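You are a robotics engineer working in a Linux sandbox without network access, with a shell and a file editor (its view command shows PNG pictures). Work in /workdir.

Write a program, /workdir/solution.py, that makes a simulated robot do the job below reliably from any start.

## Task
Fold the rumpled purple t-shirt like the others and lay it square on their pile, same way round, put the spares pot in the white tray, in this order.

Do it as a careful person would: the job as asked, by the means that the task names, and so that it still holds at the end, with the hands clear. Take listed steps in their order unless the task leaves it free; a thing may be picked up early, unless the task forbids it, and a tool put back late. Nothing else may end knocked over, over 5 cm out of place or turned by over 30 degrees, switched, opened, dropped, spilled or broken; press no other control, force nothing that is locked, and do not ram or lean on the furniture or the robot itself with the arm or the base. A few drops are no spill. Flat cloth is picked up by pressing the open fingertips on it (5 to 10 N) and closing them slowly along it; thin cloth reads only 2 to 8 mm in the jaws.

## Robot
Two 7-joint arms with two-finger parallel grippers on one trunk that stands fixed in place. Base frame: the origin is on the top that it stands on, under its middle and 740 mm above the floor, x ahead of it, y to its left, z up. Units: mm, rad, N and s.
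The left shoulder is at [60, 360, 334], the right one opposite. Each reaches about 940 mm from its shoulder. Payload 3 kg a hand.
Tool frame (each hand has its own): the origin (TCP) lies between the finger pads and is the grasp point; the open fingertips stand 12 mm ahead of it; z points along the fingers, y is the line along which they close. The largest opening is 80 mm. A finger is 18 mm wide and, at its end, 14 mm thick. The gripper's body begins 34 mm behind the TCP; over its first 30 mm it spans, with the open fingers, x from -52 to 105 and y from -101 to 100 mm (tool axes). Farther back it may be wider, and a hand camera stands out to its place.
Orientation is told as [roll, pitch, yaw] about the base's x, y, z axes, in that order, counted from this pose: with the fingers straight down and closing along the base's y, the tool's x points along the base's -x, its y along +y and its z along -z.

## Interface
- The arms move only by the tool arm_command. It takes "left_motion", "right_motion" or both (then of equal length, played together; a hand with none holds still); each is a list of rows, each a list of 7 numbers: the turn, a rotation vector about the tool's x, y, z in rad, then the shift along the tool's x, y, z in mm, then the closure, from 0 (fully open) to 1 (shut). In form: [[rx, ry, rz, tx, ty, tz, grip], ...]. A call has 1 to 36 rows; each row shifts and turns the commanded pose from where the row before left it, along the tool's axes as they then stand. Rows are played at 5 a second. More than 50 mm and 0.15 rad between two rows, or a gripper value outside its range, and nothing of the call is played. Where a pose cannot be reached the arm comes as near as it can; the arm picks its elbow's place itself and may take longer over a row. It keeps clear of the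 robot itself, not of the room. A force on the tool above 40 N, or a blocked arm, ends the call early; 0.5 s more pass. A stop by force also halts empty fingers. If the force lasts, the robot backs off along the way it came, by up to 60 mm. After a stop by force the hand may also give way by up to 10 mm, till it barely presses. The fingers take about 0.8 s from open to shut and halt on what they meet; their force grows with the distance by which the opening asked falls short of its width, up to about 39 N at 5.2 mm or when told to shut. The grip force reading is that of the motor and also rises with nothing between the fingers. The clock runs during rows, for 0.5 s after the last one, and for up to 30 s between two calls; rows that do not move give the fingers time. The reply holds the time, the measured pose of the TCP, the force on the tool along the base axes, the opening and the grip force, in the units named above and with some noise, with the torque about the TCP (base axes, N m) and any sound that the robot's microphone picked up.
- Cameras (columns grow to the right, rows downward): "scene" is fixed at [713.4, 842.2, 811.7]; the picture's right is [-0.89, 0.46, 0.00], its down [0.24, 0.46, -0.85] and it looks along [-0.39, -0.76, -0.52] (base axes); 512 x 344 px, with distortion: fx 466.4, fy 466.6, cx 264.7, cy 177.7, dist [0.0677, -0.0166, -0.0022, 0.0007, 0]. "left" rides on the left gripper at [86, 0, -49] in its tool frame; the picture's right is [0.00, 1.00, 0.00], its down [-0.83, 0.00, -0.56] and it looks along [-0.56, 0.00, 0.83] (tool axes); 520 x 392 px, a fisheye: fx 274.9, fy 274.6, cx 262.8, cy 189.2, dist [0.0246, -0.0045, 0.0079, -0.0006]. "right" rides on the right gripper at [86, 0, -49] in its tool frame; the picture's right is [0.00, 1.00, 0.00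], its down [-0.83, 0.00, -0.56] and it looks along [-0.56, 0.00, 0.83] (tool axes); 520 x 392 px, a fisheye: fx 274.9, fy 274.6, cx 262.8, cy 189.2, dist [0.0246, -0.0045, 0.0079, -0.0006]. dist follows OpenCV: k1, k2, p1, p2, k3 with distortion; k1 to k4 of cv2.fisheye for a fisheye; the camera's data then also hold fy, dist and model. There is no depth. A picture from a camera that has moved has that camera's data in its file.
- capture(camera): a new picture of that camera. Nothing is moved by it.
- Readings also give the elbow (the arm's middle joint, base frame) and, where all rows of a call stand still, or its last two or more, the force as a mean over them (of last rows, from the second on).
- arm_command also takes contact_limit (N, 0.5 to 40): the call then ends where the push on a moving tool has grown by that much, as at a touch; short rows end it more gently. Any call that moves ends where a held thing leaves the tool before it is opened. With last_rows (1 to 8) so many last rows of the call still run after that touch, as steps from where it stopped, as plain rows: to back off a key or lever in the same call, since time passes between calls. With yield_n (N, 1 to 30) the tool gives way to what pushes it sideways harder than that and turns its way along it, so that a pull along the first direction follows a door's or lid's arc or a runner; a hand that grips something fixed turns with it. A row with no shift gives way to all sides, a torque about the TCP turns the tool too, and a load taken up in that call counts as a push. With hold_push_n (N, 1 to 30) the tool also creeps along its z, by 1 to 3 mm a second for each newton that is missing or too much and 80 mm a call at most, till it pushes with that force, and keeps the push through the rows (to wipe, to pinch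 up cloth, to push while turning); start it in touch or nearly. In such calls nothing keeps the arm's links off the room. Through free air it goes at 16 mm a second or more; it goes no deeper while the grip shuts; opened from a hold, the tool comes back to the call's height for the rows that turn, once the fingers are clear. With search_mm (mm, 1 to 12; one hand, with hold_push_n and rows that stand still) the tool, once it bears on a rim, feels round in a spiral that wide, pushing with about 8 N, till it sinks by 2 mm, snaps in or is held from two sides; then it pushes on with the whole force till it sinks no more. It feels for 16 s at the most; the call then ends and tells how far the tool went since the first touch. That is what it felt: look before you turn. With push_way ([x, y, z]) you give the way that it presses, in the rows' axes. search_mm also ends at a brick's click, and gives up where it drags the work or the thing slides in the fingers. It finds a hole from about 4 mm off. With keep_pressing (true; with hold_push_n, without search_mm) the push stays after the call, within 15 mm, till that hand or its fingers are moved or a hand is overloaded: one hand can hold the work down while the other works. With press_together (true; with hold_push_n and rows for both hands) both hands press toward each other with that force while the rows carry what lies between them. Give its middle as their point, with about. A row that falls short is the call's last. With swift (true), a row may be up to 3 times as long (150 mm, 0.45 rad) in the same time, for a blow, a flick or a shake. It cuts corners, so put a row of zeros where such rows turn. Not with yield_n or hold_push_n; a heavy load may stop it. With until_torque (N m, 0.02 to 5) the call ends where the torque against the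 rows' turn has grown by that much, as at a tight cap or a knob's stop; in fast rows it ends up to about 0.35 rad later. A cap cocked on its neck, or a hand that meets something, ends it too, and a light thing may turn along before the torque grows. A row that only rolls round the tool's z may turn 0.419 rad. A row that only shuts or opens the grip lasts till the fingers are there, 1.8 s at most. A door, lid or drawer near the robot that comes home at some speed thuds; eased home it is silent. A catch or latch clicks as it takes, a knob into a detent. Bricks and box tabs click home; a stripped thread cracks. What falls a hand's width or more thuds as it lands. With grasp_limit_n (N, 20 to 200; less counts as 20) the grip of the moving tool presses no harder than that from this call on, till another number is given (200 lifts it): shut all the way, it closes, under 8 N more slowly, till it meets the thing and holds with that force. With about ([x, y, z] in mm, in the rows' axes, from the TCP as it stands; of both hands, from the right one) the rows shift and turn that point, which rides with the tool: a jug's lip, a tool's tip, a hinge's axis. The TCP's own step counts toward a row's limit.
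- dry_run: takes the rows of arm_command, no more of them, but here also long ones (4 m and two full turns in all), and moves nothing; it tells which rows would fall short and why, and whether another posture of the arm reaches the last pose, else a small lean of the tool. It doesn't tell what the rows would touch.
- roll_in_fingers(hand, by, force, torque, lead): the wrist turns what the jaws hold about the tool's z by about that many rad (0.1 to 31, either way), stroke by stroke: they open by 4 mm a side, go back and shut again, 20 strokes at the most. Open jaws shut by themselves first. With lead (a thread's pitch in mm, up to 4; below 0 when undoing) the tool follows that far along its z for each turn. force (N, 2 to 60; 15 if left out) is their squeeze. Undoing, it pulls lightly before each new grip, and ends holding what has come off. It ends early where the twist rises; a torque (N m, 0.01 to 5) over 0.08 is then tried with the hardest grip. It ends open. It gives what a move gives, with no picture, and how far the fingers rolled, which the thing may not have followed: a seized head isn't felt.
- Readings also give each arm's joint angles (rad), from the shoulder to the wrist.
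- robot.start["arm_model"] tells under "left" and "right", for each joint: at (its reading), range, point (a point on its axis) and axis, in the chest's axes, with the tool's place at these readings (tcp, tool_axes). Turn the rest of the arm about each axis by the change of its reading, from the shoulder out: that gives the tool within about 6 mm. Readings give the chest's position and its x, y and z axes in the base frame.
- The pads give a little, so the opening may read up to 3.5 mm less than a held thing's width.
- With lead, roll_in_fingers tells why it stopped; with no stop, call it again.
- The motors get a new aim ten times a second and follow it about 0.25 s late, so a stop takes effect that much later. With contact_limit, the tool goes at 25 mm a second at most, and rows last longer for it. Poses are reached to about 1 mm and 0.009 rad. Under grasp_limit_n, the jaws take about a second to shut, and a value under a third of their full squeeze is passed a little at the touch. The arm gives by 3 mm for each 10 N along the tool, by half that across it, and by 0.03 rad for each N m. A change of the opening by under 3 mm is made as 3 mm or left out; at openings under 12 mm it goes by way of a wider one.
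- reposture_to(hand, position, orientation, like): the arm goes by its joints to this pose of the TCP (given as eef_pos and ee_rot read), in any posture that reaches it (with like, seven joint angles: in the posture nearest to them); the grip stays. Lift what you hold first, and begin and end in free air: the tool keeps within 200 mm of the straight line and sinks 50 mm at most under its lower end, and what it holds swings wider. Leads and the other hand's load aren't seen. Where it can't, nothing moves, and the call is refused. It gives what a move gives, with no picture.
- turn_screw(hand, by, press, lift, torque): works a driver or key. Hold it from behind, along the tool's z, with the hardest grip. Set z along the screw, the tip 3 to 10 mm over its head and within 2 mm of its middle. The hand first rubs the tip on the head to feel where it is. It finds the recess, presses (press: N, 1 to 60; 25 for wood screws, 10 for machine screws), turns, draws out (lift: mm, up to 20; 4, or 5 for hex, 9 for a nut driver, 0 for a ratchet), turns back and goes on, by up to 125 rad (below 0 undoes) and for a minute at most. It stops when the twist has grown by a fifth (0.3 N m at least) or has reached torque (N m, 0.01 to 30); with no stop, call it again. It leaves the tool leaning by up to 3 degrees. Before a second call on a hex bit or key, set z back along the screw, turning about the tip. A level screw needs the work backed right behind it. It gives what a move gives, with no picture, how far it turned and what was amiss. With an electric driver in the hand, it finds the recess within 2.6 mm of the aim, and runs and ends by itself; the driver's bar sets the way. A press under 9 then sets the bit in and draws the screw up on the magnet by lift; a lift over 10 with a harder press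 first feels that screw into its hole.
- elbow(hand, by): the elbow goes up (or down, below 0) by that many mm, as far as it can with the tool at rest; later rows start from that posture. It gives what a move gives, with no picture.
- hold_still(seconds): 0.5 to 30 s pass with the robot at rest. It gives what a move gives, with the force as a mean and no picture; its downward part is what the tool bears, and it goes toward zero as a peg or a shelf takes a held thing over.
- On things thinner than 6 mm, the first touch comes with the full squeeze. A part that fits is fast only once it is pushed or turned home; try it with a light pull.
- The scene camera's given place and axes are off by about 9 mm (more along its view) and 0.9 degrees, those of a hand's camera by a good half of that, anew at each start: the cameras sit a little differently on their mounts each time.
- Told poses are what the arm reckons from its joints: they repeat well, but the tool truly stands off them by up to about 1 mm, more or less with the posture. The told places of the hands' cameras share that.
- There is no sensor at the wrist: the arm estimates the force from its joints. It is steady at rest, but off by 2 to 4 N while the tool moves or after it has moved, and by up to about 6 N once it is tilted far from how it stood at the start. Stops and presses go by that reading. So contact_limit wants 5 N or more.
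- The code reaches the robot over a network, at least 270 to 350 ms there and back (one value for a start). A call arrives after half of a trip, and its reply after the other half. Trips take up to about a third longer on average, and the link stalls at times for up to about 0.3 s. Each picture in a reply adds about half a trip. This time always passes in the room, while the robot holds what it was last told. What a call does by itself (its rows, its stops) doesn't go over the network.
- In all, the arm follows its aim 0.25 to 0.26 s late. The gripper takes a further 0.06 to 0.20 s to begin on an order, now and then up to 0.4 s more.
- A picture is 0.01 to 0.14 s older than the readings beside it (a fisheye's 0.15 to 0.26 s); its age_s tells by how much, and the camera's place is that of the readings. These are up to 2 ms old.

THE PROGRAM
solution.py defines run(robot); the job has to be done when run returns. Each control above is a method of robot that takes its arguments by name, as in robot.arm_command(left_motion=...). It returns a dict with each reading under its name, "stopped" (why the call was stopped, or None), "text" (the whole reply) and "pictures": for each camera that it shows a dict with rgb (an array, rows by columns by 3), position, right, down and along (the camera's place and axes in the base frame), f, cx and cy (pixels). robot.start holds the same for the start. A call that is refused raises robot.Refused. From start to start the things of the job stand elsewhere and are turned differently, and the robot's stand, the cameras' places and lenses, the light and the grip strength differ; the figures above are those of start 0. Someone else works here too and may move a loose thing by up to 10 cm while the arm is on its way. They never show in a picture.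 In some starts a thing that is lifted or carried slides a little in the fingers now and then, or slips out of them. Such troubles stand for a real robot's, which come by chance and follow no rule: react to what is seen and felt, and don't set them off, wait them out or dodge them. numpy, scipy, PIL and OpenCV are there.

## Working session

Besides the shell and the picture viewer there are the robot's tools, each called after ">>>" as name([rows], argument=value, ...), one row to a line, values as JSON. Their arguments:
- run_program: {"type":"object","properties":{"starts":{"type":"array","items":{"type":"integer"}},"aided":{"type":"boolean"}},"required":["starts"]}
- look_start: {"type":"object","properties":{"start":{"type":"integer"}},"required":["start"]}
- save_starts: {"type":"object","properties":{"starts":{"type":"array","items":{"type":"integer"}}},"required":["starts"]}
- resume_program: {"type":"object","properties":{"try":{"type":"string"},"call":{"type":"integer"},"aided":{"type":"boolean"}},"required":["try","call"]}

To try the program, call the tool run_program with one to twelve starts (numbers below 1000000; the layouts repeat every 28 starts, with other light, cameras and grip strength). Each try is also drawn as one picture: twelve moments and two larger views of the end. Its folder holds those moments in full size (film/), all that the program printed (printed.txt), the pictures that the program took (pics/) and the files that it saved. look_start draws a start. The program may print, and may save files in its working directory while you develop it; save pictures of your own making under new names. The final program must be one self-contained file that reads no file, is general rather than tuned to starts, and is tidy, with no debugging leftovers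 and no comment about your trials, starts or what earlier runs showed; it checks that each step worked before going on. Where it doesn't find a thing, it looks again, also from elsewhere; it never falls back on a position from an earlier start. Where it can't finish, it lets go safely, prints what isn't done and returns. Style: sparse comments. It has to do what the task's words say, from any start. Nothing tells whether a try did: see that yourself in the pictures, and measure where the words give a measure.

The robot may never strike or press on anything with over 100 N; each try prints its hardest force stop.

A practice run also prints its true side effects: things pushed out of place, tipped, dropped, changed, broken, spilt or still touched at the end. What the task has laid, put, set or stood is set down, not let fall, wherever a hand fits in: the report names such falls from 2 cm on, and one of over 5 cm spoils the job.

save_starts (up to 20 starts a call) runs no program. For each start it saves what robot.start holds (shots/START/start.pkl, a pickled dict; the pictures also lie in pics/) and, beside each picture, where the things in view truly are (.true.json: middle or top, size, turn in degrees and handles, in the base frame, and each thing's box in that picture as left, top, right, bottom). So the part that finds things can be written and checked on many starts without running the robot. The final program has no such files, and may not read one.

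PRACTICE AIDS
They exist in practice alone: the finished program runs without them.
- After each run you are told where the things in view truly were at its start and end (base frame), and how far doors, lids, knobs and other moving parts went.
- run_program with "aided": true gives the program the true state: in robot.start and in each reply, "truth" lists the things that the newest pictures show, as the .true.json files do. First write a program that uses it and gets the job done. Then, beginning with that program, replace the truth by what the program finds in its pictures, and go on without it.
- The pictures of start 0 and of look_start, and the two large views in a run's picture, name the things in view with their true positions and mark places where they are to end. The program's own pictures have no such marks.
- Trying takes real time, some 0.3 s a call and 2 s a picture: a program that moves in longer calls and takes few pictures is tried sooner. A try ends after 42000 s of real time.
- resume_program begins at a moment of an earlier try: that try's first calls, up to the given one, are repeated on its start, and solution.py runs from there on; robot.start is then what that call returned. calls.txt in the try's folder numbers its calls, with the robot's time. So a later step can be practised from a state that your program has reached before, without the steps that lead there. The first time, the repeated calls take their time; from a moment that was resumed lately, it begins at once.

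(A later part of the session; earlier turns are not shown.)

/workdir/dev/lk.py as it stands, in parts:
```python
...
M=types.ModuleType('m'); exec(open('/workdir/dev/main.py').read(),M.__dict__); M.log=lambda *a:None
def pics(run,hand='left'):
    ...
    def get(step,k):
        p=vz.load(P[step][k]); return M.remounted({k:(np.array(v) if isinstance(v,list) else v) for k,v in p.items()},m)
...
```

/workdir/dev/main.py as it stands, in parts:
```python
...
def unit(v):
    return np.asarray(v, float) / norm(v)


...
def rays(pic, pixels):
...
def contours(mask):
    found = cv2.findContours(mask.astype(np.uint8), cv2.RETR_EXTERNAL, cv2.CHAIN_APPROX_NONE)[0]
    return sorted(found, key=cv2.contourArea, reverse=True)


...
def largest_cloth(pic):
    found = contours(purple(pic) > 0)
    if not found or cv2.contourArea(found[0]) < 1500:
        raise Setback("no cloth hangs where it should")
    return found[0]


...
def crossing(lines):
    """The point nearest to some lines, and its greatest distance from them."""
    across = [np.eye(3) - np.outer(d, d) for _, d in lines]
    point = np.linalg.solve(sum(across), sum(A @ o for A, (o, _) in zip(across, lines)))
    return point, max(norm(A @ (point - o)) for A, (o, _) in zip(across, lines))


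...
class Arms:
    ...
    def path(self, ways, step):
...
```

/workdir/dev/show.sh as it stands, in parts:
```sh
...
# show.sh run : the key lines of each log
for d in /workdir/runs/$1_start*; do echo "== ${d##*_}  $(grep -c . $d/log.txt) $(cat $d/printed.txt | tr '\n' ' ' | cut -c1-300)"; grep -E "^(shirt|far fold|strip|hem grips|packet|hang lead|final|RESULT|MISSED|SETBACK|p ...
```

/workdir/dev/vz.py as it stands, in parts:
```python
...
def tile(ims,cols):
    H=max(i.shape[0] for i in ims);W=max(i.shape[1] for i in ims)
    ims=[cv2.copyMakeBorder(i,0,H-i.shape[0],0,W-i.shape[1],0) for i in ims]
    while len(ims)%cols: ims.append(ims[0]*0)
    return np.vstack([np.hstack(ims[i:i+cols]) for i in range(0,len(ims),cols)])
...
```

View /tmp/m.png

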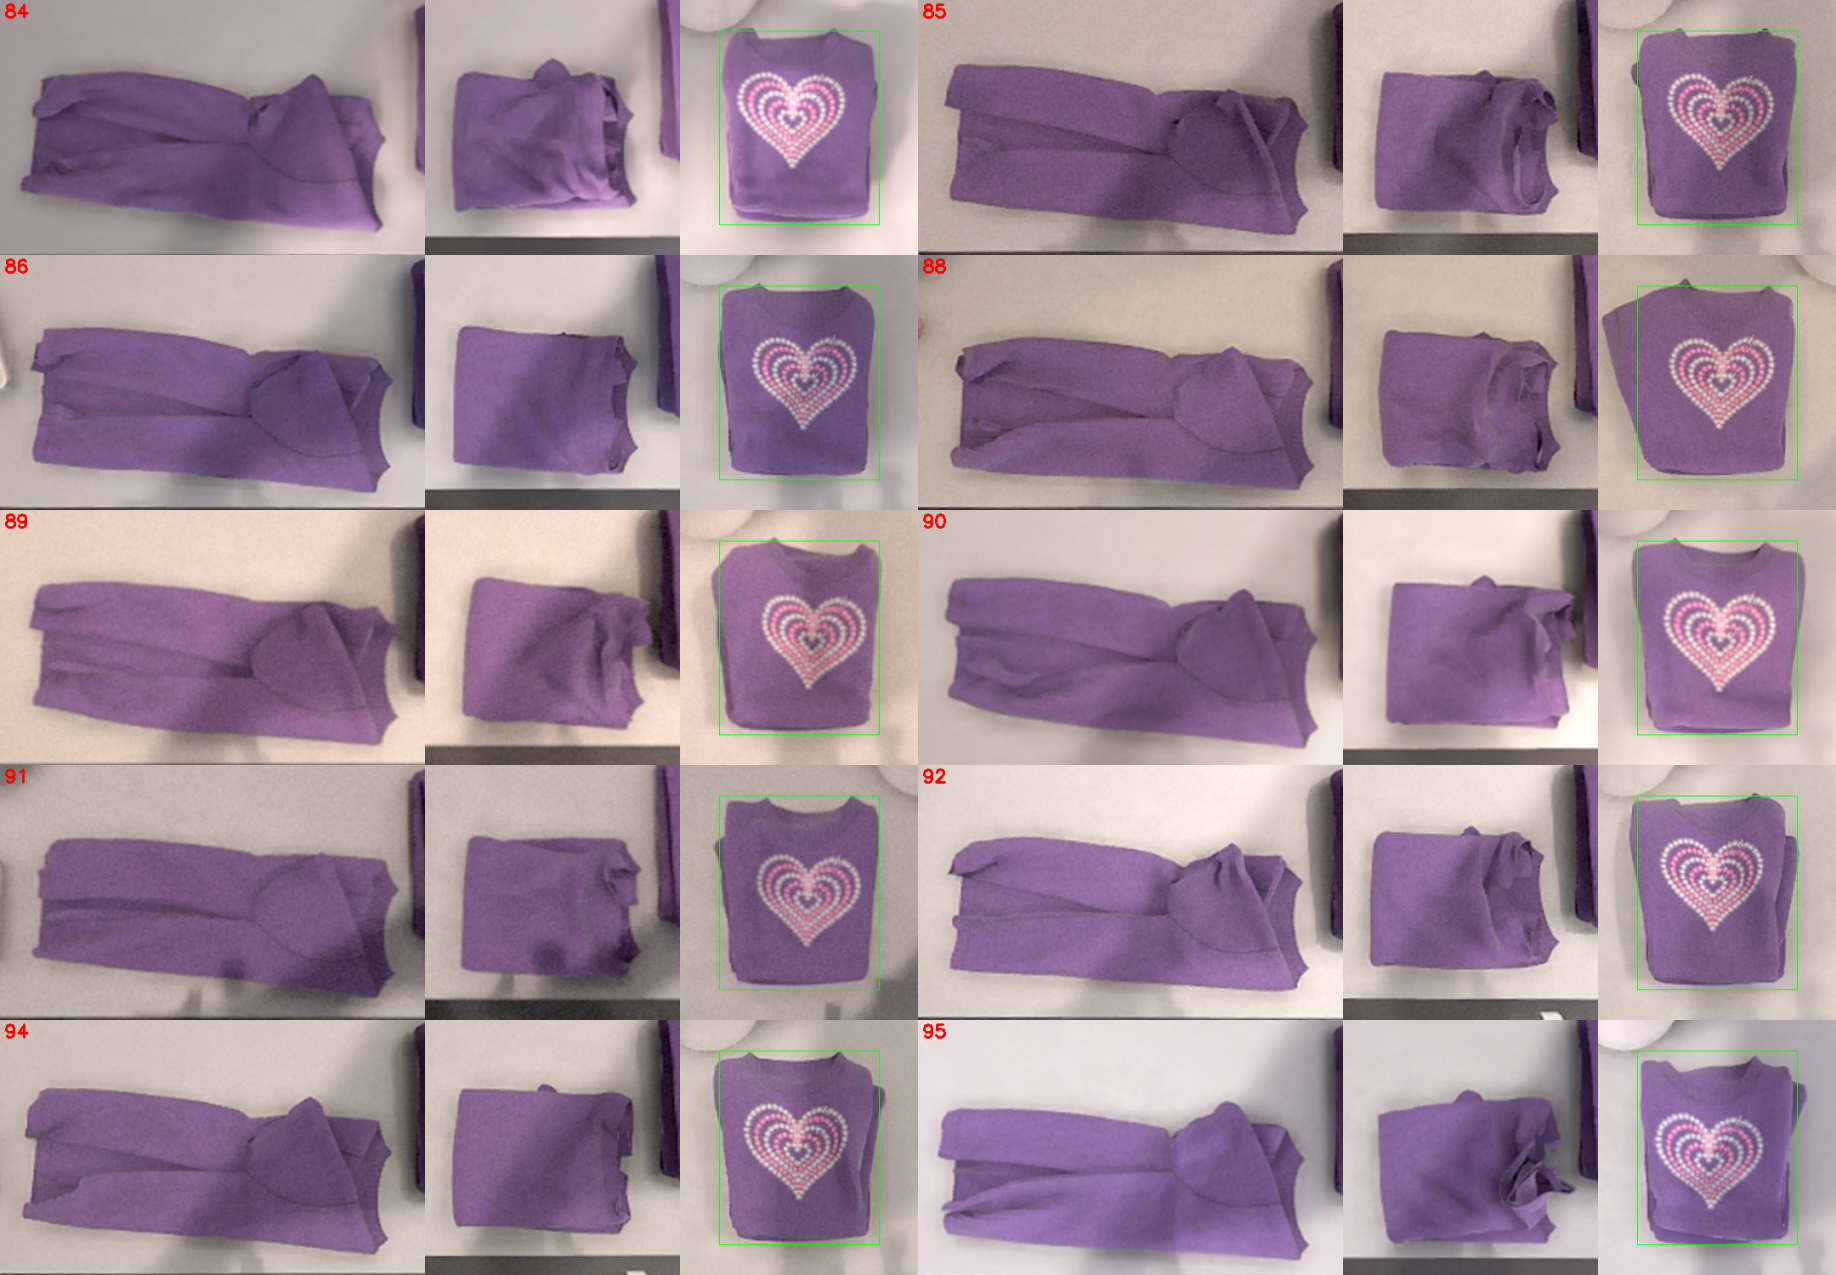

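```bash
cd /workdir/dev; grep -vE "calibrate|skew|look" ../runs/058_start93/log.txt | sed -e 's/np.float64//g' | cut -c1-170 | sed -n '12,75p'; python3 lk.py 058_start93:hang:0 058_start93:hang:1 058_start93:take_hem:0:right 058_start93:take_hem:1:right 058_start93:take_sleeve:0 058_start93:take_sleeve:1
```

```text
survey edge 473.0 pile [278.79, 483.77] [1.0, 0.03] side 386.77 end 371.77 pot [93.99, -210.3] mount {'left': [-0.5202894287321862, -0.07051721642295336, 0.54994211844153
STEP hang
  r settle t=31.0 [562.3, -333.1, 279.9] q [-0.1, 0.2, -0.0, 2.0, 0.4, 1.4, -1.9] dev 0.02 None
  r n=1 t=32.4 [562.2, -332.9, 279.9] off [0.2, 0.33, -0.1] w 80.0 F [-1.5, 1.2, -0.8] q [-0.1, 0.2, -0.0, 2.0, 0.4, 1.4, -1.9]
  l settle t=34.7 [415.8, 111.3, 341.2] q [0.3, -0.0, 0.2, 2.0, 0.3, 1.7, 0.4] dev 0.15 None
   cuff 0.44
  l n=11 t=38.5 [360.8, -72.9, 170.3] off [-0.37, -0.25, 0.3] w 48.0 F [1.4, 1.2, -1.6] q [0.6, 0.2, 0.4, 2.3, -0.1, 0.7, -0.2]
   cuff 0.74
cuff [365.59, -85.93] [-0.32, 0.95] [365.69, -85.92] [367.0, -84.0]
  l n=2 t=40.6 [360.7, -72.7, 90.2] off [-0.32, 0.03, 0.2] w 48.0 F [0.8, 0.7, -2.0] q [0.6, 0.4, 0.3, 2.3, -0.2, 0.5, -0.1]
  l n=10 t=49.5 [360.8, -72.7, 12.3] off [-0.22, 0.03, 0.0] w 4.3 F [1.3, 0.6, -1.4] q [0.7, 0.6, 0.2, 2.2, -0.4, 0.3, -0.0]
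  l n=16 t=53.6 [391.5, 31.8, 660.1] off [-0.5, 0.03, 0.1] w 4.3 F [0.1, 0.4, -2.4] q [0.5, -0.4, 0.1, 1.8, 0.5, 1.5, -1.0]
STEP take_hem
  r n=7 t=56.6 [539.7, -72.6, 189.8] off [0.25, -1.12, -0.2] w 80.0 F [1.4, 2.0, -2.3] q [0.0, 0.6, 0.3, 1.7, 0.6, 1.6, -2.4]
  r n=8 t=60.4 [391.9, -98.4, 204.6] off [-0.1, -0.17, 0.6] w 80.0 F [1.2, 3.3, -1.6] q [-0.0, -0.1, 0.4, 2.8, 1.7, 1.1, -2.6]
lowest [355.48, 54.8, 144.47] 9.5
  r n=7 t=64.4 [354.9, 54.7, 160.6] off [-0.58, -0.1, 0.13] w 1.6 F [2.3, 2.9, -2.1] q [0.1, 0.4, 0.5, 2.6, 2.1, 1.3, -3.0]
STEP lay_diagonal
  l n=16 t=69.2 [432.6, 403.2, 458.1] off [0.6, -0.15, 0.4] w 4.3 F [1.2, -1.6, -2.5] q [0.3, -0.2, -0.4, 2.0, -0.1, 1.9, -1.6]
  r n=16 t=69.2 [431.3, -73.4, 329.9] off [-0.7, -0.17, -0.1] w 1.6 F [1.6, 3.8, -1.7] q [0.1, 0.0, 0.4, 2.0, 0.2, 1.6, -1.1]
  l n=15 t=73.8 [232.3, 152.5, 130.9] off [0.3, 0.73, 0.9] w 4.3 F [1.0, 0.9, -1.6] q [0.8, -0.2, -0.1, 2.9, 0.4, 0.9, -1.2]
  r n=15 t=73.8 [222.1, -72.9, 79.9] off [0.1, 0.33, -0.1] w 1.6 F [1.5, 0.4, -0.8] q [0.3, 0.1, 0.6, 2.7, 0.5, 0.6, -1.1]
  l n=4 t=75.8 [292.7, 152.4, 230.9] off [0.7, 0.63, 0.9] w 48.0 F [0.6, 1.4, -2.1] q [0.7, -0.3, -0.1, 2.7, 0.3, 1.2, -1.1]
STEP take_sleeve
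  l n=13 t=79.3 [416.6, 116.9, 331.3] off [0.7, 0.13, 0.01] w 48.0 F [1.8, 0.5, -2.8] q [0.5, -0.0, -0.1, 2.1, 0.3, 1.6, 0.4]
   cuff 2.7
  l n=3 t=81.6 [457.4, 142.1, 241.2] off [0.5, 0.33, -0.09] w 48.0 F [1.5, -0.1, -0.8] q [0.5, 0.2, -0.1, 2.1, 0.2, 1.5, 0.3]
   cuff 2.7
  l n=3 t=83.9 [471.6, 142.5, 272.5] off [0.72, 0.73, 0.49] w 48.0 F [1.9, 1.3, -2.3] q [0.5, 0.2, -0.1, 2.0, 0.2, 1.5, 0.3]
  l settle t=86.8 [427.3, 410.6, 360.9] q [-0.1, -0.2, -0.0, 2.2, -0.1, 1.7, -0.1] dev 0.01 None
  r n=3 t=88.2 [232.6, -73.2, 113.1] off [0.03, 0.03, 0.44] w 47.7 F [-0.3, 2.6, -1.8] q [0.3, -0.0, 0.6, 2.7, 0.5, 0.8, -1.1]
  r settle t=91.0 [426.5, -267.6, 361.4] q [0.2, -0.2, 0.0, 2.1, 0.1, 1.7, 0.2] dev 0.02 None
STEP hang
  r settle t=94.9 [562.3, -333.0, 280.1] q [-0.1, 0.2, -0.0, 2.0, 0.4, 1.4, -1.9] dev 0.01 None
  r n=1 t=96.3 [562.2, -333.1, 280.0] off [0.2, 0.13, 0.0] w 79.6 F [0.8, 2.1, -1.2] q [-0.1, 0.2, -0.0, 2.0, 0.4, 1.4, -1.9]
  l settle t=98.3 [416.0, 110.2, 340.7] q [0.2, -0.0, 0.3, 2.0, 0.3, 1.7, 0.4] dev 0.29 None
   cuff 2.7
  l settle t=101.2 [436.5, -49.2, 291.3] q [0.7, 0.3, 0.0, 1.7, 0.4, 1.6, 0.6] dev 0.02 None
   cuff 2.7
  l settle t=104.2 [376.1, 211.4, 340.8] q [0.3, -0.2, -0.0, 2.3, 0.2, 1.7, 0.3] dev 0.01 None
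   cuff 2.7
RESULT FAILED folding the shirt on to the pile a sleeve was not found
  r n=3 t=106.7 [570.2, -344.5, 310.1] off [-0.35, 0.48, -0.24] w 47.7 F [0.2, 4.5, -2.5] q [-0.1, 0.2, -0.0, 1.9, 0.4, 1.5, -1.9]
  r settle t=110.6 [427.3, -267.5, 360.8] q [0.2, -0.2, 0.0, 2.1, 0.1, 1.7, 0.2] dev 0.03 None
  l n=3 t=112.8 [389.5, 211.6, 371.6] off [-0.38, -0.17, -0.41] w 48.0 F [0.5, 0.2, -2.2] q [0.3, -0.2, -0.0, 2.2, 0.2, 1.7, 0.3]
  l settle t=114.7 [426.7, 412.5, 361.2] q [-0.1, -0.2, 0.0, 2.2, -0.1, 1.7, -0.1] dev 0.0 None
  r settle t=116.0 [406.1, -267.1, 331.6] q [0.2, -0.2, 0.0, 2.3, 0.1, 1.7, 0.2] dev 0.04 None
   tray 0.79 [236.0, -286.0]
  r settle t=118.5 [406.2, -267.2, 331.9] q [0.2, -0.2, 0.0, 2.3, 0.1, 1.7, 0.2] dev 0.04 None
  r settle t=121.0 [279.6, -285.8, 240.6] q [0.2, -0.5, 0.0, 2.8, 0.1, 1.4, 0.2] dev 0.02 None
   tray 0.73 [238.0, -288.0]
STEP pot [93.88, -210.39] [238.0, -288.0] 82.59 -141.32
  r settle t=126.0 [142.6, -151.8, 119.1] q [1.0, -0.0, 0.1, 2.8, 0.2, 1.2, 0.1] dev 0.1 None
  r n=1 t=127.5 [143.0, -152.0, 119.1] off [0.0, -0.14, -0.03] w 79.6 F [2.1, 1.8, -1.5] q [1.0, -0.0, 0.1, 2.8, 0.2, 1.2, 0.1]
pot [93.88, -210.39] [95.36, -211.78] 50.0 44.0
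  r n=2 t=129.3 [120.4, -182.6, 64.5] off [0.48, -0.08, -0.06] w 79.6 F [3.1, 0.6, 0.5] q [1.0, 0.1, 0.1, 2.9, 0.2, 0.9, 0.1]
pot close [97.31, -208.94]
  r n=4 t=132.8 [97.4, -209.5, 24.8] off [0.09, -0.56, -0.2] w 79.6 F [2.0, 2.9, -0.2] q [1.1, 0.2, 0.1, 2.9, 0.3, 0.7, 0.0]
  r n=3 t=136.2 [97.3, -209.5, 25.0] off [-0.01, -0.56, 0.0] w 36.4 F [2.1, 2.6, -0.6] q [1.1, 0.2, 0.1, 2.9, 0.3, 0.7, 0.0]
  r n=19 t=140.9 [238.1, -288.1, 61.3] off [0.1, -0.1, 0.3] w 36.4 F [2.5, 1.9, -2.2] q [0.7, 0.1, -0.3, 2.9, 0.1, 0.8, -0.0]
   tray 0.62 [228.0, -282.0]
  r n=6 t=144.3 [237.7, -288.5, 30.4] off [-0.3, -0.5, 3.4] w 36.4 F [2.4, -0.1, -1.8] q [0.7, 0.2, -0.3, 2.9, 0.1, 0.7, -0.1]
   TEXT stopped in row 6 (right hand): the force on the tool changed by as much as was asked; the commanded pose now lies on the row's line, as far along as the tool got 
placed at [237.7, -288.5, 30.4]
```

View /tmp/m.png

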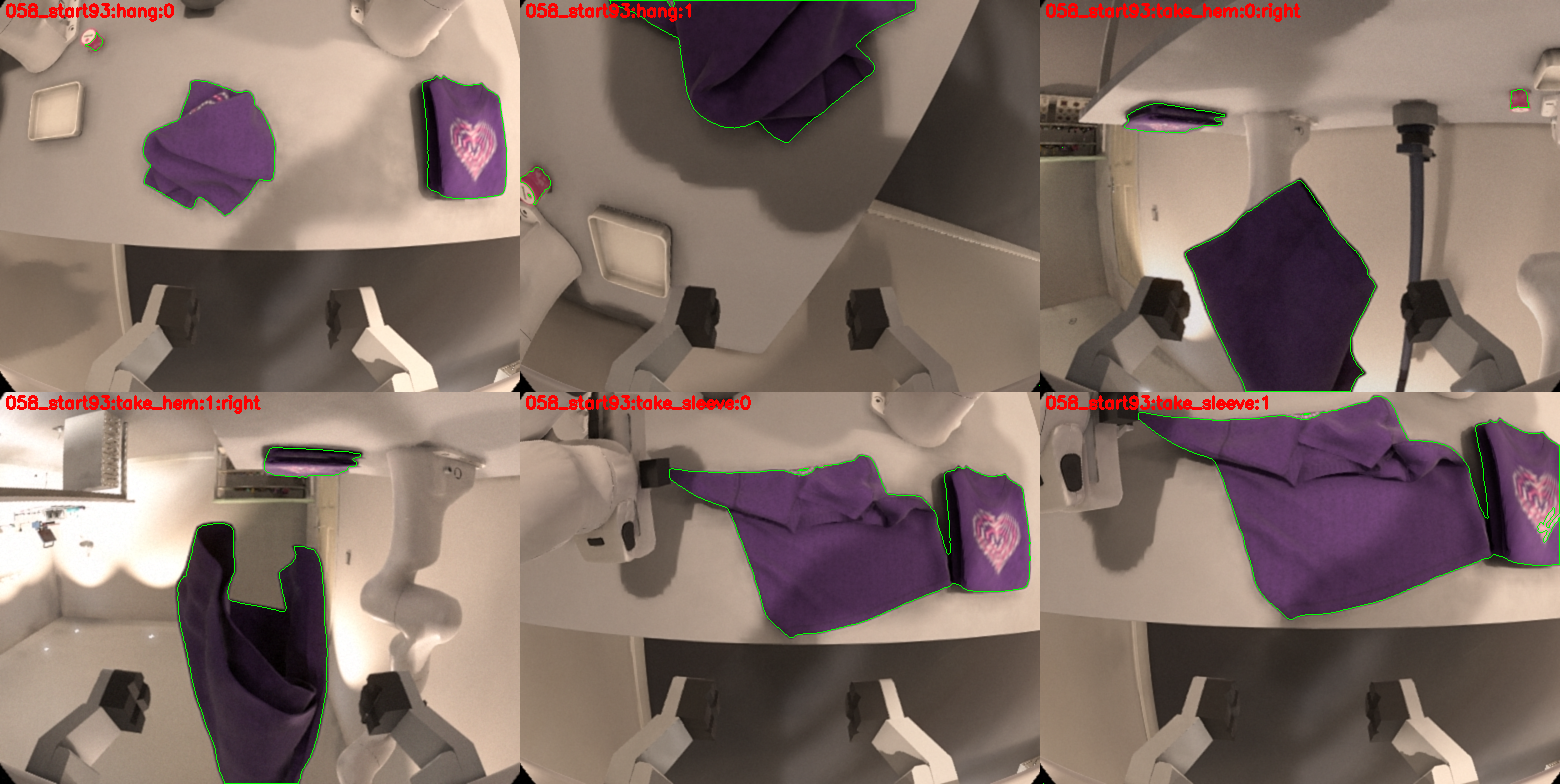

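```bash
cd /workdir/dev; for d in ../runs/05[678]_start*; do echo "${d##*/} $(grep -E '^(lowest|cuff )' $d/log.txt | tr '\n' ' ' | sed 's/\(\.[0-9]\)[0-9]*/\1/g') $(grep -A1 '^lowest' $d/log.txt | grep -o ' w [0-9.]*') top $(grep -B1 'STEP take_hem' $d/log.txt | head -1 | cut -d' ' -f6-8)"; done | cut -c1-220; python3 lk.py 058_start9{2,4,5}:take_hem:0:right 058_start9{2,4,5}:take_hem:1:right 058_start{84,85,86}:take_hem:1:right
```

```text
056_start62 cuff [224.4, -10.4] [-0.0, 1.0] [223.6, -12.4] [228.0, -11.0] lowest [384.6, 20.0, 153.4] 0.2   w 2.4 top [387.0, 30.7, 660.4]
056_start63 cuff [395.1, -280.0] [-0.4, 0.8] [350.0, -174.0] [399.0, -278.0] lowest [404.7, -133.0, 151.3] 0.1   w 2.5 top [389.5, -99.7, 660.3]
056_start67 cuff [244.4, -81.8] [0.0, 1.0] [242.8, -83.7] [246.0, -83.0] lowest [431.1, 21.0, 154.7] 0.9   w 2.5 top [394.4, 31.7, 659.8]
056_start68 cuff [293.5, -40.8] [0.0, 1.0] [295.0, -42.1] [295.0, -40.0] lowest [417.3, 31.3, 152.1] 0.3   w 2.6 top [393.8, 32.3, 660.0]
056_start70 cuff [319.0, -362.1] [0.0, 1.0] [320.3, -360.8] [321.0, -359.0] lowest [417.5, -111.3, 153.2] 0.2   w 2.6 top [389.4, -99.6, 659.5]
056_start71 cuff [277.5, -107.1] [-0.1, 0.9] [277.9, -108.7] [282.0, -107.0] lowest [424.3, 13.0, 151.2] 0.0   w 2.5 top [390.8, 31.4, 659.9]
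056_start72 cuff [313.8, 17.8] [-0.1, 0.9] [311.9, 14.6] [316.0, 16.0] lowest [390.2, 24.2, 151.4] 0.5   w 2.1 top [390.8, 32.9, 660.4]
056_start73 cuff [261.7, -10.4] [-0.0, 1.0] [263.3, -10.7] [267.0, -9.0] lowest [387.4, 11.3, 156.0] 0.4   w 2.6 top [390.4, 31.2, 660.2]
057_start62 cuff [224.6, -10.5] [-0.1, 1.0] [224.6, -13.4] [227.0, -12.0] lowest [411.5, 24.8, 153.4] 0.8   w 2.7 top [387.8, 30.9, 660.8]
057_start67 cuff [244.7, -82.6] [0.0, 1.0] [244.3, -84.6] [246.0, -83.0] lowest [414.3, 19.1, 156.5] 1.0   w 2.5 top [392.5, 33.2, 659.9]
057_start70 cuff [319.6, -362.6] [-0.0, 1.0] [320.9, -360.6] [323.0, -359.0] lowest [423.2, -108.4, 154.1] 0.2   w 2.4 top [389.8, -100.4, 659.7]
057_start72 cuff [313.4, 17.6] [-0.1, 0.9] [312.1, 14.0] [316.0, 16.0] lowest [387.7, 38.0, 153.0] 0.8   w 2.5 top [390.1, 32.8, 660.7]
057_start74 cuff [275.0, -91.9] [-0.3, 0.9] [276.9, -93.7] [279.0, -91.0] lowest [401.3, 18.4, 148.8] 0.0   w 2.7 top [388.2, 31.1, 660.1]
057_start76 cuff [318.4, -52.0] [-0.1, 0.9] [318.2, -53.0] [321.0, -51.0] lowest [405.3, 20.9, 147.8] 0.1   w 2.6 top [389.8, 33.9, 660.1]
057_start78 cuff [285.7, -304.3] [0.0, 1.0] [285.0, -306.7] [286.0, -305.0] lowest [393.8, -128.0, 155.1] 0.1   w 2.3 top [388.2, -100.2, 660.2]
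057_start79 cuff [252.7, -39.0] [-0.1, 0.9] [253.8, -39.3] [257.0, -37.0] lowest [378.8, 48.1, 156.5] 0.6   w 2.6 top [387.6, 44.1, 660.0]
057_start80 cuff [280.8, -316.2] [0.1, 0.9] [278.1, -319.7] [280.0, -318.0] lowest [429.4, -105.3, 152.4] 0.0   w 2.6 top [386.8, -100.2, 660.0]
057_start81 cuff [282.8, -44.2] [-0.3, 0.9] [283.5, -47.0] [286.0, -44.0] lowest [392.9, 8.8, 157.6] 0.3   w 3.0 top [389.7, 32.5, 660.3]
057_start82 cuff [282.8, -86.4] [-0.3, 0.9] [281.1, -89.9] [284.0, -87.0] lowest [378.7, 42.3, 154.4] 0.0   w 2.0 top [388.8, 29.6, 660.1]
057_start83 cuff [302.6, -62.6] [0.1, 0.9] [302.3, -62.3] [306.0, -61.0] lowest [412.5, 25.1, 150.0] 0.7   w 2.6 top [388.5, 38.8, 660.5]
058_start84 cuff [256.8, -26.0] [0.0, 1.0] [255.4, -28.7] [257.0, -27.0] lowest [395.5, 6.7, 155.6] 0.4   w 2.9 top [390.4, 32.5, 660.2]
058_start85 cuff [254.2, -77.4] [-0.1, 0.9] [254.1, -80.5] [257.0, -79.0] lowest [390.4, 32.9, 155.0] 0.2   w 2.6 top [385.9, 32.0, 660.9]
058_start86 cuff [390.1, 16.0] [-0.4, 0.8] [390.8, 13.4] [392.0, 16.0] lowest [416.4, 18.3, 149.8] 0.4   w 2.5 top [387.3, 32.2, 660.3]
058_start87   top 
058_start88 cuff [307.2, -255.5] [-0.3, 0.9] [306.3, -258.8] [308.0, -257.0] lowest [383.6, -111.7, 154.0] 0.7   w 2.2 top [391.2, -100.3, 659.4]
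058_start89 cuff [362.0, -79.4] [-0.5, 0.8] [364.0, -80.4] [366.0, -77.0] lowest [420.0, 18.1, 151.3] 0.6   w 2.8 top [390.2, 31.4, 660.4]
058_start90 cuff [222.1, -11.9] [-0.0, 1.0] [228.6, -10.9] [231.0, -9.0] lowest [414.9, 29.5, 151.2] 0.5   w 2.6 top [388.1, 33.7, 660.1]
058_start91 cuff [396.5, -277.4] [-0.4, 0.8] [396.5, -283.1] [398.0, -281.0] lowest [382.8, -134.0, 153.8] 0.3   w 2.3 top [388.5, -99.8, 659.7]
058_start92 cuff [301.8, 48.7] [-0.5, 0.8] [301.4, 44.2] [302.0, 47.0] lowest [393.5, 24.6, 152.2] 0.7   w 2.4 top [387.2, 30.6, 660.3]
058_start93 cuff [365.5, -85.9] [-0.3, 0.9] [365.6, -85.9] [367.0, -84.0] lowest [355.4, 54.8, 144.4] 9.5   w 1.6 top [391.5, 31.8, 660.1]
058_start94 cuff [330.5, -101.4] [-0.0, 1.0] [329.2, -102.6] [333.0, -100.0] lowest [400.8, 13.4, 157.7] 1.6   w 2.5 top [393.1, 31.8, 660.0]
058_start95 cuff [244.9, -85.2] [0.0, 1.0] [246.0, -85.4] [248.0, -84.0] lowest [418.2, 20.4, 152.2] 0.4   w 2.6 top [394.6, 32.4, 660.6]
```

View /tmp/m.png

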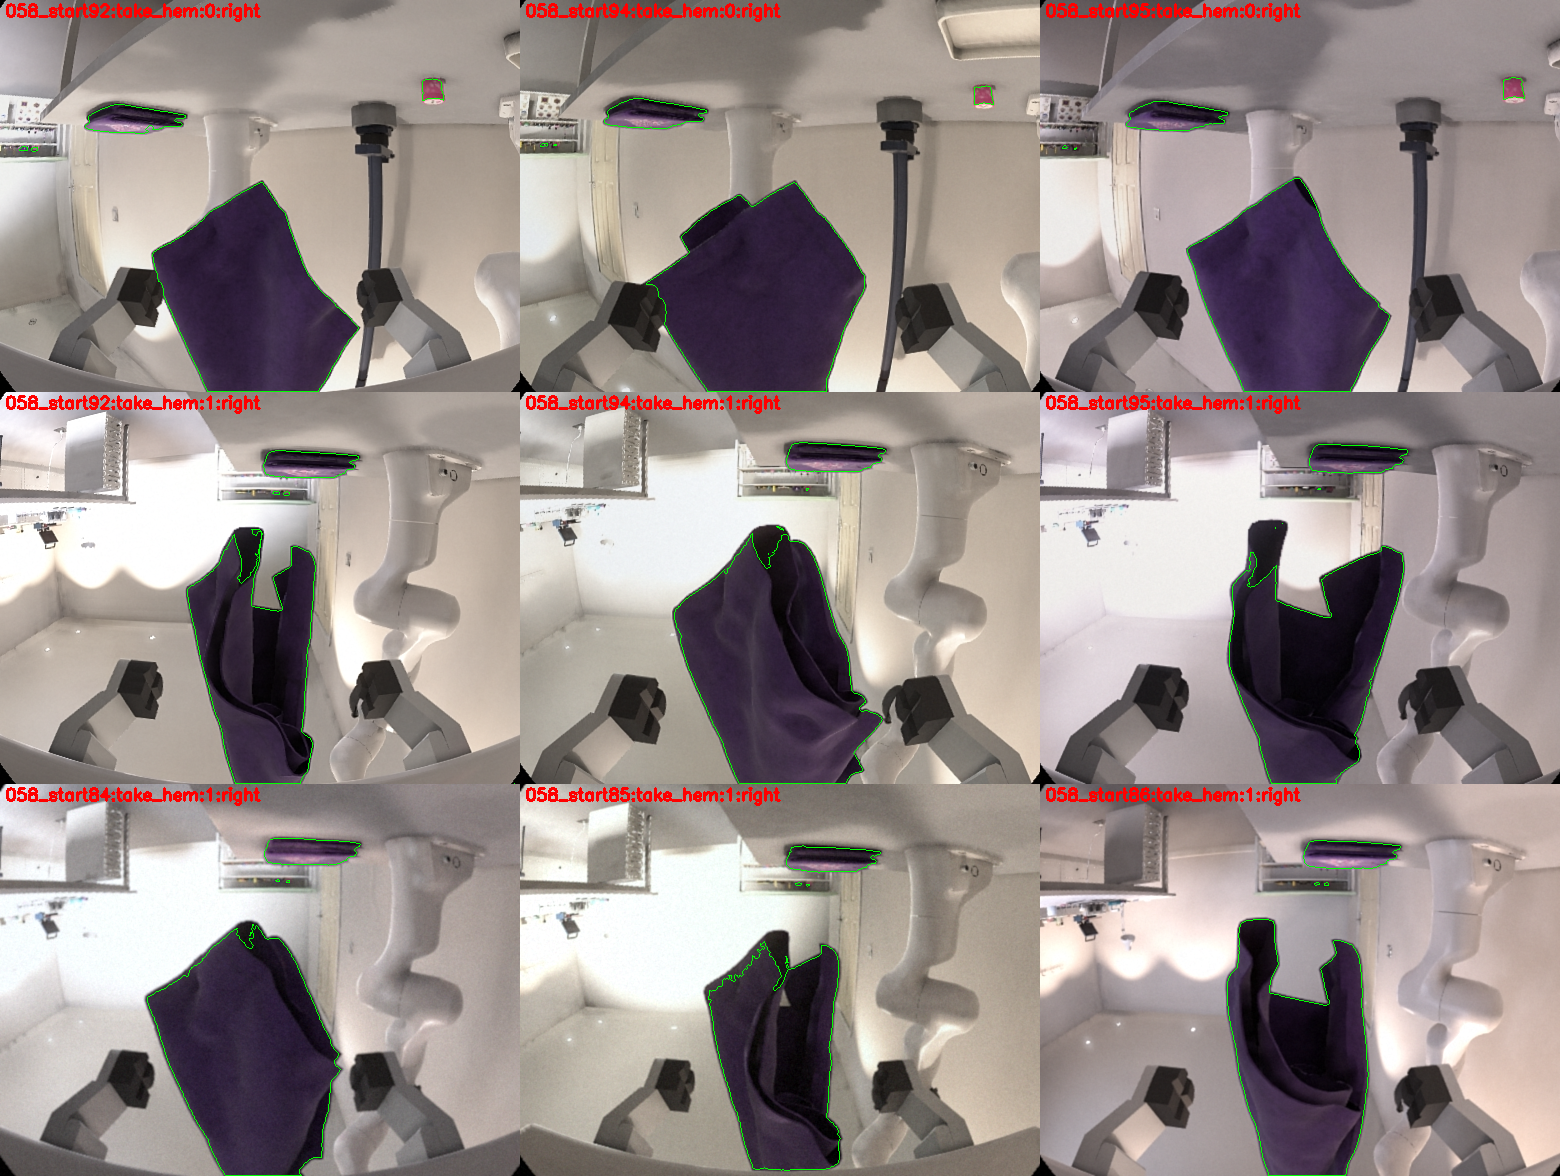

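```bash
cd /workdir/dev; cat > lr.py <<'EOF'
import glob,os
from lk import *
def mask(pic,margin):
    grey = cv2.blur(np.asarray(pic["rgb"], np.float32).mean(2), (3, 3))
    cloth = cv2.drawContours(np.zeros(grey.shape, np.uint8), [M.largest_cloth(pic)], 0, 1, -1)
    for patch in M.contours((grey < np.median(grey[cloth > 0]) + margin) & (cloth == 0))[:40]:
        if M.rays(pic, patch[:, 0].astype(float))[:, 2].min() > -0.12:
            cv2.drawContours(cloth, [patch], 0, 1, -1)
    return M.contours(cv2.morphologyEx(cloth, cv2.MORPH_OPEN, np.ones((3, 3))))[0]
def ray(pic,margin):
    lines = M.rays(pic, mask(pic,margin)[:, 0].astype(float))
    return pic["position"], M.unit(lines[lines[:, 2] < lines[:, 2].min() + 0.006].mean(0))
if __name__=='__main__':
    for d in sorted(glob.glob('/workdir/runs/05[6789]_start*')):
        try: get=pics(os.path.basename(d),'right'); P=[get('take_hem',k) for k in (0,1)]
        except Exception: continue
        row=[]
        for m in (40,25,15,5,-100):
            p,e=M.crossing([ray(q,m) for q in P]); row.append('%4.0f %4.0f %4.0f d%4.1f'%(*p,e))
        print(d[-11:],' | '.join(row))
    ims=[]
    for run in ('058_start93','058_start95'):
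      for m in (40,15,5):
        p=pics(run,'right')('take_hem',1); im=p['rgb'][:,:,::-1].copy(); cv2.drawContours(im,[mask(p,m)],0,(0,255,0),1); ims.append(im)
    cv2.imwrite('/tmp/m.png',vz.tile(ims,3))
EOF
python3 lr.py
```

```text
056_start62  385   19  154 d 0.3 |  385   19  154 d 0.2 |  385   19  154 d 0.2 |  385   19  154 d 0.1 |  391   15  156 d 1.8
056_start63  405 -133  151 d 0.1 |  405 -133  152 d 0.4 |  405 -133  152 d 0.5 |  405 -133  152 d 0.4 |  417 -140  159 d 6.5
056_start67  431   21  155 d 0.9 |  432   19  155 d 1.1 |  431   21  155 d 0.7 |  432   20  156 d 0.5 |  329   96  174 d12.8
056_start68  417   31  152 d 0.3 |  416   32  152 d 0.3 |  416   33  154 d 1.4 |  418   31  157 d 4.2 |  355   79  165 d 9.2
056_start70  417 -112  154 d 0.1 |  417 -112  154 d 0.1 |  417 -111  154 d 0.4 |  417 -111  154 d 0.4 |  417 -111  154 d 0.4
056_start71  425   13  151 d 0.1 |  425   12  152 d 0.3 |  425   12  152 d 0.2 |  428   10  152 d 0.3 |  342   72  168 d 9.9
056_start72  390   23  152 d 0.8 |  390   23  152 d 0.8 |  390   23  152 d 0.7 |  390   23  152 d 0.5 |  393   21  153 d 0.3
056_start73  388   10  156 d 1.0 |  387   10  157 d 1.0 |  388   10  157 d 0.9 |  388   10  157 d 0.6 |  394    7  158 d 0.8
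057_start62  412   25  153 d 0.8 |  411   25  154 d 0.8 |  410   26  155 d 1.7 |  412   25  157 d 3.5 |  362   64  165 d 7.4
057_start67  414   19  157 d 1.0 |  414   20  157 d 1.1 |  414   20  157 d 1.0 |  414   20  157 d 0.8 |  326   82  168 d 4.7
057_start70  423 -108  154 d 0.2 |  423 -108  155 d 0.6 |  423 -108  155 d 0.6 |  423 -108  155 d 0.6 |  423 -108  155 d 0.6
057_start72  388   38  153 d 0.8 |  388   36  153 d 1.3 |  388   37  154 d 1.0 |  388   36  154 d 1.0 |  392   33  155 d 0.2
057_start74  401   18  149 d 0.0 |  402   17  149 d 0.4 |  402   17  150 d 0.0 |  401   18  150 d 0.0 |  401   19  150 d 0.0
057_start76  405   21  148 d 0.2 |  405   21  148 d 0.4 |  406   21  148 d 0.5 |  406   20  148 d 0.4 |  412   18  149 d 0.5
057_start78  394 -128  155 d 0.2 |  393 -129  156 d 0.6 |  394 -129  156 d 0.6 |  393 -129  156 d 0.6 |  404 -135  157 d 2.0
057_start79  379   48  157 d 0.7 |  378   49  157 d 0.7 |  379   48  157 d 0.3 |  379   48  157 d 0.3 |  390   40  158 d 2.4
057_start80  429 -105  152 d 0.0 |  430 -106  153 d 0.1 |  430 -105  153 d 0.2 |  432 -107  154 d 1.7 |  421  -98  157 d 3.7
057_start81  393    9  158 d 0.3 |  394    8  158 d 0.5 |  394    8  158 d 0.6 |  393    9  158 d 0.6 |  393    9  158 d 0.6
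057_start82  379   42  154 d 0.1 |  379   40  155 d 0.4 |  379   42  155 d 0.2 |  379   41  155 d 0.1 |  382   38  156 d 0.8
057_start83  413   25  150 d 0.8 |  413   26  150 d 0.7 |  413   25  150 d 0.9 |  413   25  150 d 1.0 |  424   16  157 d 7.8
058_start84  396    7  156 d 0.5 |  396    7  156 d 0.5 |  395    7  156 d 0.5 |  395    7  156 d 0.5 |  390   10  157 d 0.8
058_start85  390   33  155 d 0.2 |  391   32  155 d 0.1 |  390   33  155 d 0.1 |  390   33  155 d 0.1 |  379   40  161 d 4.5
058_start86  416   18  150 d 0.5 |  416   18  150 d 0.6 |  416   18  150 d 1.0 |  416   18  150 d 1.0 |  416   18  150 d 1.0
058_start88  384 -112  154 d 0.8 |  384 -112  155 d 0.4 |  384 -112  155 d 0.4 |  383 -112  154 d 0.4 |  384 -112  155 d 0.4
058_start89  420   18  151 d 0.6 |  420   20  152 d 1.0 |  418   21  153 d 0.1 |  419   20  154 d 1.7 |  433    9  157 d 5.4
058_start90  415   30  151 d 0.5 |  415   30  152 d 0.9 |  417   29  152 d 0.9 |  419   26  154 d 3.8 |  348   83  166 d11.1
058_start91  383 -134  154 d 0.4 |  383 -134  154 d 0.4 |  383 -134  154 d 0.4 |  383 -134  154 d 0.4 |  383 -134  154 d 0.4
058_start92  394   25  152 d 0.8 |  394   25  152 d 0.7 |  393   25  152 d 0.6 |  393   25  153 d 0.4 |  404   17  155 d 2.2
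058_start93  355   55  144 d 9.5 |  419   11  150 d 0.8 |  420   10  151 d 1.1 |  420   10  151 d 1.2 |  420   11  151 d 1.2
058_start94  401   13  158 d 1.6 |  401   15  158 d 2.0 |  401   14  158 d 2.0 |  400   15  158 d 2.0 |  398   16  161 d 0.8
058_start95  418   20  152 d 0.5 |  419   20  152 d 0.3 |  415   24  153 d 0.6 |  415   23  156 d 2.6 |  312   97  168 d10.4
```

View /tmp/m.png

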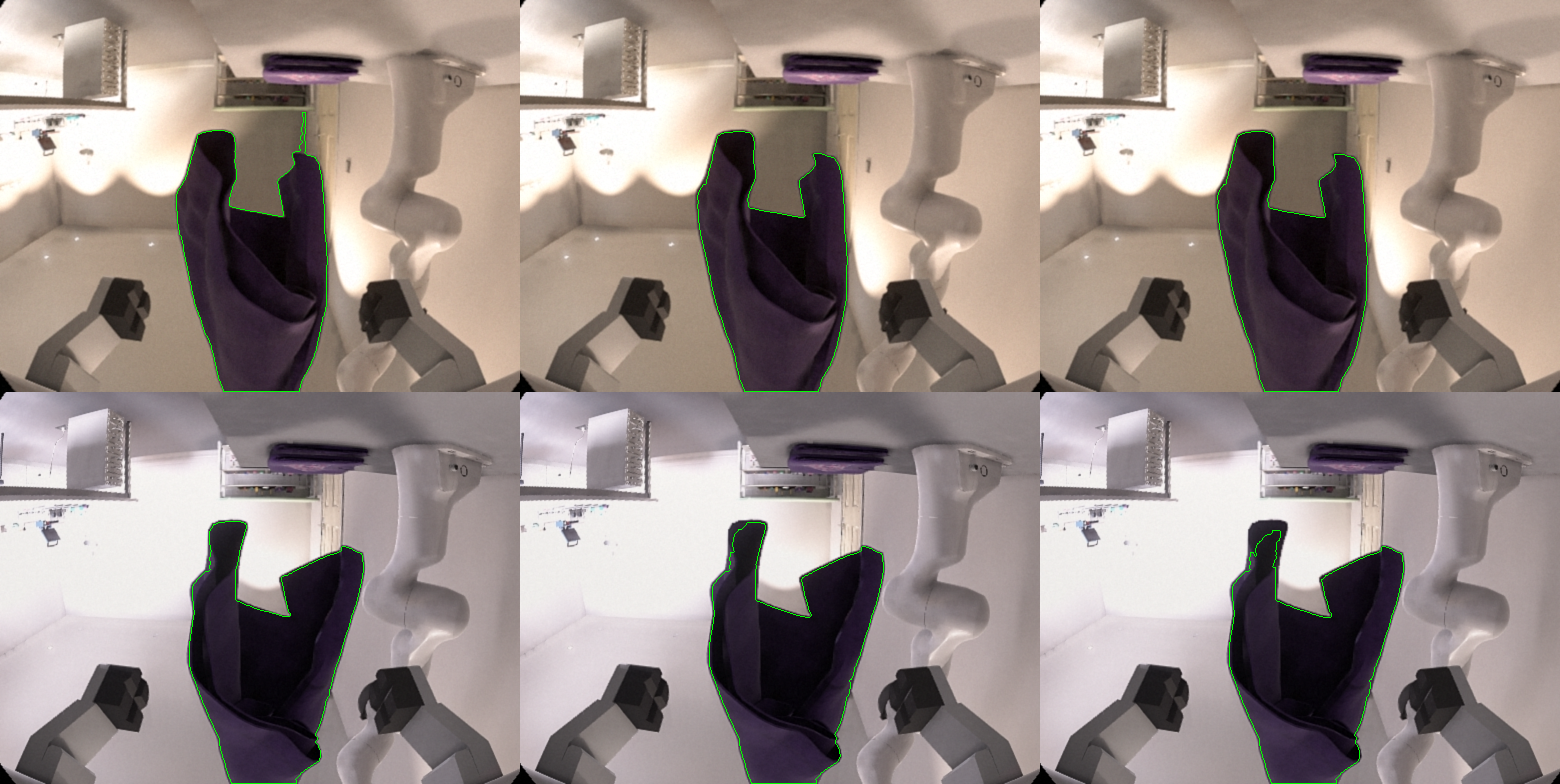

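```bash
cd /workdir/dev; grep -A40 "STEP lay_on_pile" ../runs/058_start88/log.txt | grep -vE "skew|look" | sed -e 's/np.float64//g' | cut -c1-150 | head -24;  python3 lk.py 058_start93:hang:2 058_start93:hang:3 058_start93:hang:4 058_start88:lay_on_pile:2 058_start91:lay_on_pile:2 058_start89:lay_on_pile:2 058_start88:check_pile:0 058_start88:lay_on_pile:1 058_start88:fold_in_half:0; ls ../runs/058_start88 ../runs/058_start88/film
```

```text
STEP lay_on_pile
  r settle t=193.4 [521.3, -329.0, 169.7] q [0.0, 0.3, 0.0, 2.0, 0.1, 1.4, -3.1] dev 0.0 None
  r n=1 t=194.7 [521.3, -329.0, 169.7] off [-0.2, 0.49, -0.3] w 55.7 F [-0.7, -0.5, -1.7] q [0.0, 0.3, 0.0, 2.0, 0.1, 1.4, -3.1]
  l settle t=197.2 [387.9, 182.0, 311.7] q [0.4, -0.2, 0.0, 2.3, 0.2, 1.6, 0.3] dev 0.03 None
  l n=1 t=198.8 [387.9, 181.8, 311.5] off [0.45, 0.11, 0.21] w 48.3 F [-0.5, -0.5, -0.2] q [0.4, -0.2, 0.0, 2.3, 0.2, 1.6, 0.3]
   pile [293.22, 181.54] (array([279.1, 182.5]), 214, 178)
  l settle t=202.3 [404.4, -89.6, 341.1] q [0.7, 0.3, 0.1, 1.6, 0.4, 1.6, 0.7] dev 0.05 None
packet [357.85, -143.87] length 229.9 extent 0.0 216.79 sides [(-80, 80), (-80, 76), (-78, 76), (-84, 77), (-75, 80), (-75, 76)]
  l settle t=205.4 [337.4, -132.8, 140.2] q [1.1, 0.4, 0.0, 2.1, -0.3, 0.7, 1.3] dev 0.03 None
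  l n=6 t=207.5 [297.8, -132.7, 79.9] off [0.41, -0.18, -0.1] w 48.3 F [2.1, 1.5, 0.5] q [1.1, 0.4, 0.0, 2.2, -0.4, 0.6, 1.4]
  r n=6 t=207.5 [411.2, -139.4, 80.1] off [0.03, 0.1, 0.1] w 47.7 F [-1.8, 0.4, -1.4] q [0.2, 0.4, 0.2, 2.3, 0.3, 1.1, -3.0]
  l n=12 t=211.2 [299.0, -113.1, 19.8] off [0.41, -2.55, 3.3] w 8.0 F [3.0, -1.0, 4.6] q [1.1, 0.6, -0.0, 2.2, -0.4, 0.5, 1.5]
  r n=12 t=211.2 [414.8, -118.7, 22.8] off [2.42, -1.16, 6.3] w 7.7 F [-2.7, -4.6, 17.8] q [0.2, 0.6, 0.2, 2.2, 0.4, 1.0, -3.0]
  l n=8 t=213.9 [369.2, -44.9, 276.9] off [-0.57, -0.33, -0.0] w 7.0 F [1.9, 1.9, -1.0] q [0.8, -0.1, 0.1, 2.4, 0.2, 0.6, 0.1]
  r n=8 t=213.9 [463.1, -110.2, 276.8] off [-0.05, -0.25, -0.1] w 3.2 F [-1.9, -0.9, -3.4] q [0.2, 0.1, 0.2, 2.0, 0.5, 1.5, -2.3]
  l n=11 t=217.0 [401.0, -9.6, 305.2] off [-0.21, -0.53, -0.7] w 7.0 F [0.7, 0.6, -0.2] q [0.8, -0.1, -0.0, 2.3, 0.3, 1.0, -0.9]
  r n=11 t=217.0 [411.4, -123.2, 305.1] off [0.26, -0.57, -0.8] w 2.9 F [-1.7, 0.5, -2.9] q [0.2, -0.3, 0.1, 2.6, 0.9, 1.1, -1.8]
hang lead 0.74 rise 0.0 corner 85.42 short 2.58 spread 57
  l n=10 t=220.7 [187.0, 241.3, 274.9] off [-1.19, -0.29, -0.6] w 7.0 F [0.2, 0.2, -1.6] q [0.6, -0.5, -0.3, 2.8, 0.3, 1.8, -1.2]
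  r n=10 t=220.7 [190.1, 127.4, 275.9] off [-0.51, -0.22, 0.4] w 2.9 F [-1.8, -1.4, -2.8] q [0.5, -0.0, 0.5, 2.4, 1.4, 1.2, -1.1]
  l n=7 t=223.2 [366.2, 245.4, 70.1] off [-0.12, 0.02, -0.79] w 7.0 F [-0.8, 1.8, -1.1] q [0.6, 0.3, -0.4, 2.5, 0.5, 1.0, -1.7]
  r n=7 t=223.2 [369.1, 130.6, 70.9] off [0.35, -0.81, 0.01] w 2.9 F [-3.6, -1.4, -3.2] q [0.5, 0.6, 0.3, 2.1, 1.2, 0.8, -1.6]
  l n=9 t=226.3 [440.0, 220.9, 220.2] off [-0.35, -0.05, 0.2] w 35.8 F [0.3, 0.7, -2.4] q [0.7, 0.1, -0.4, 2.2, 0.2, 1.4, -1.0]
  r n=9 t=226.3 [437.7, -99.5, 219.8] off [0.54, -0.31, -0.2] w 35.8 F [-2.3, -0.5, -2.5] q [0.2, 0.1, 0.1, 2.4, 1.0, 1.2, -1.7]
../runs/058_start88:
calls.txt
film
film.png
log.txt
pics
printed.txt
solution.py

../runs/058_start88/film:
00_0s.png
01_18s.png
02_34s.png
03_56s.png
04_77s.png
05_107s.png
06_124s.png
07_153s.png
08_185s.png
09_223s.png
10_250s.png
11_289s.png
```

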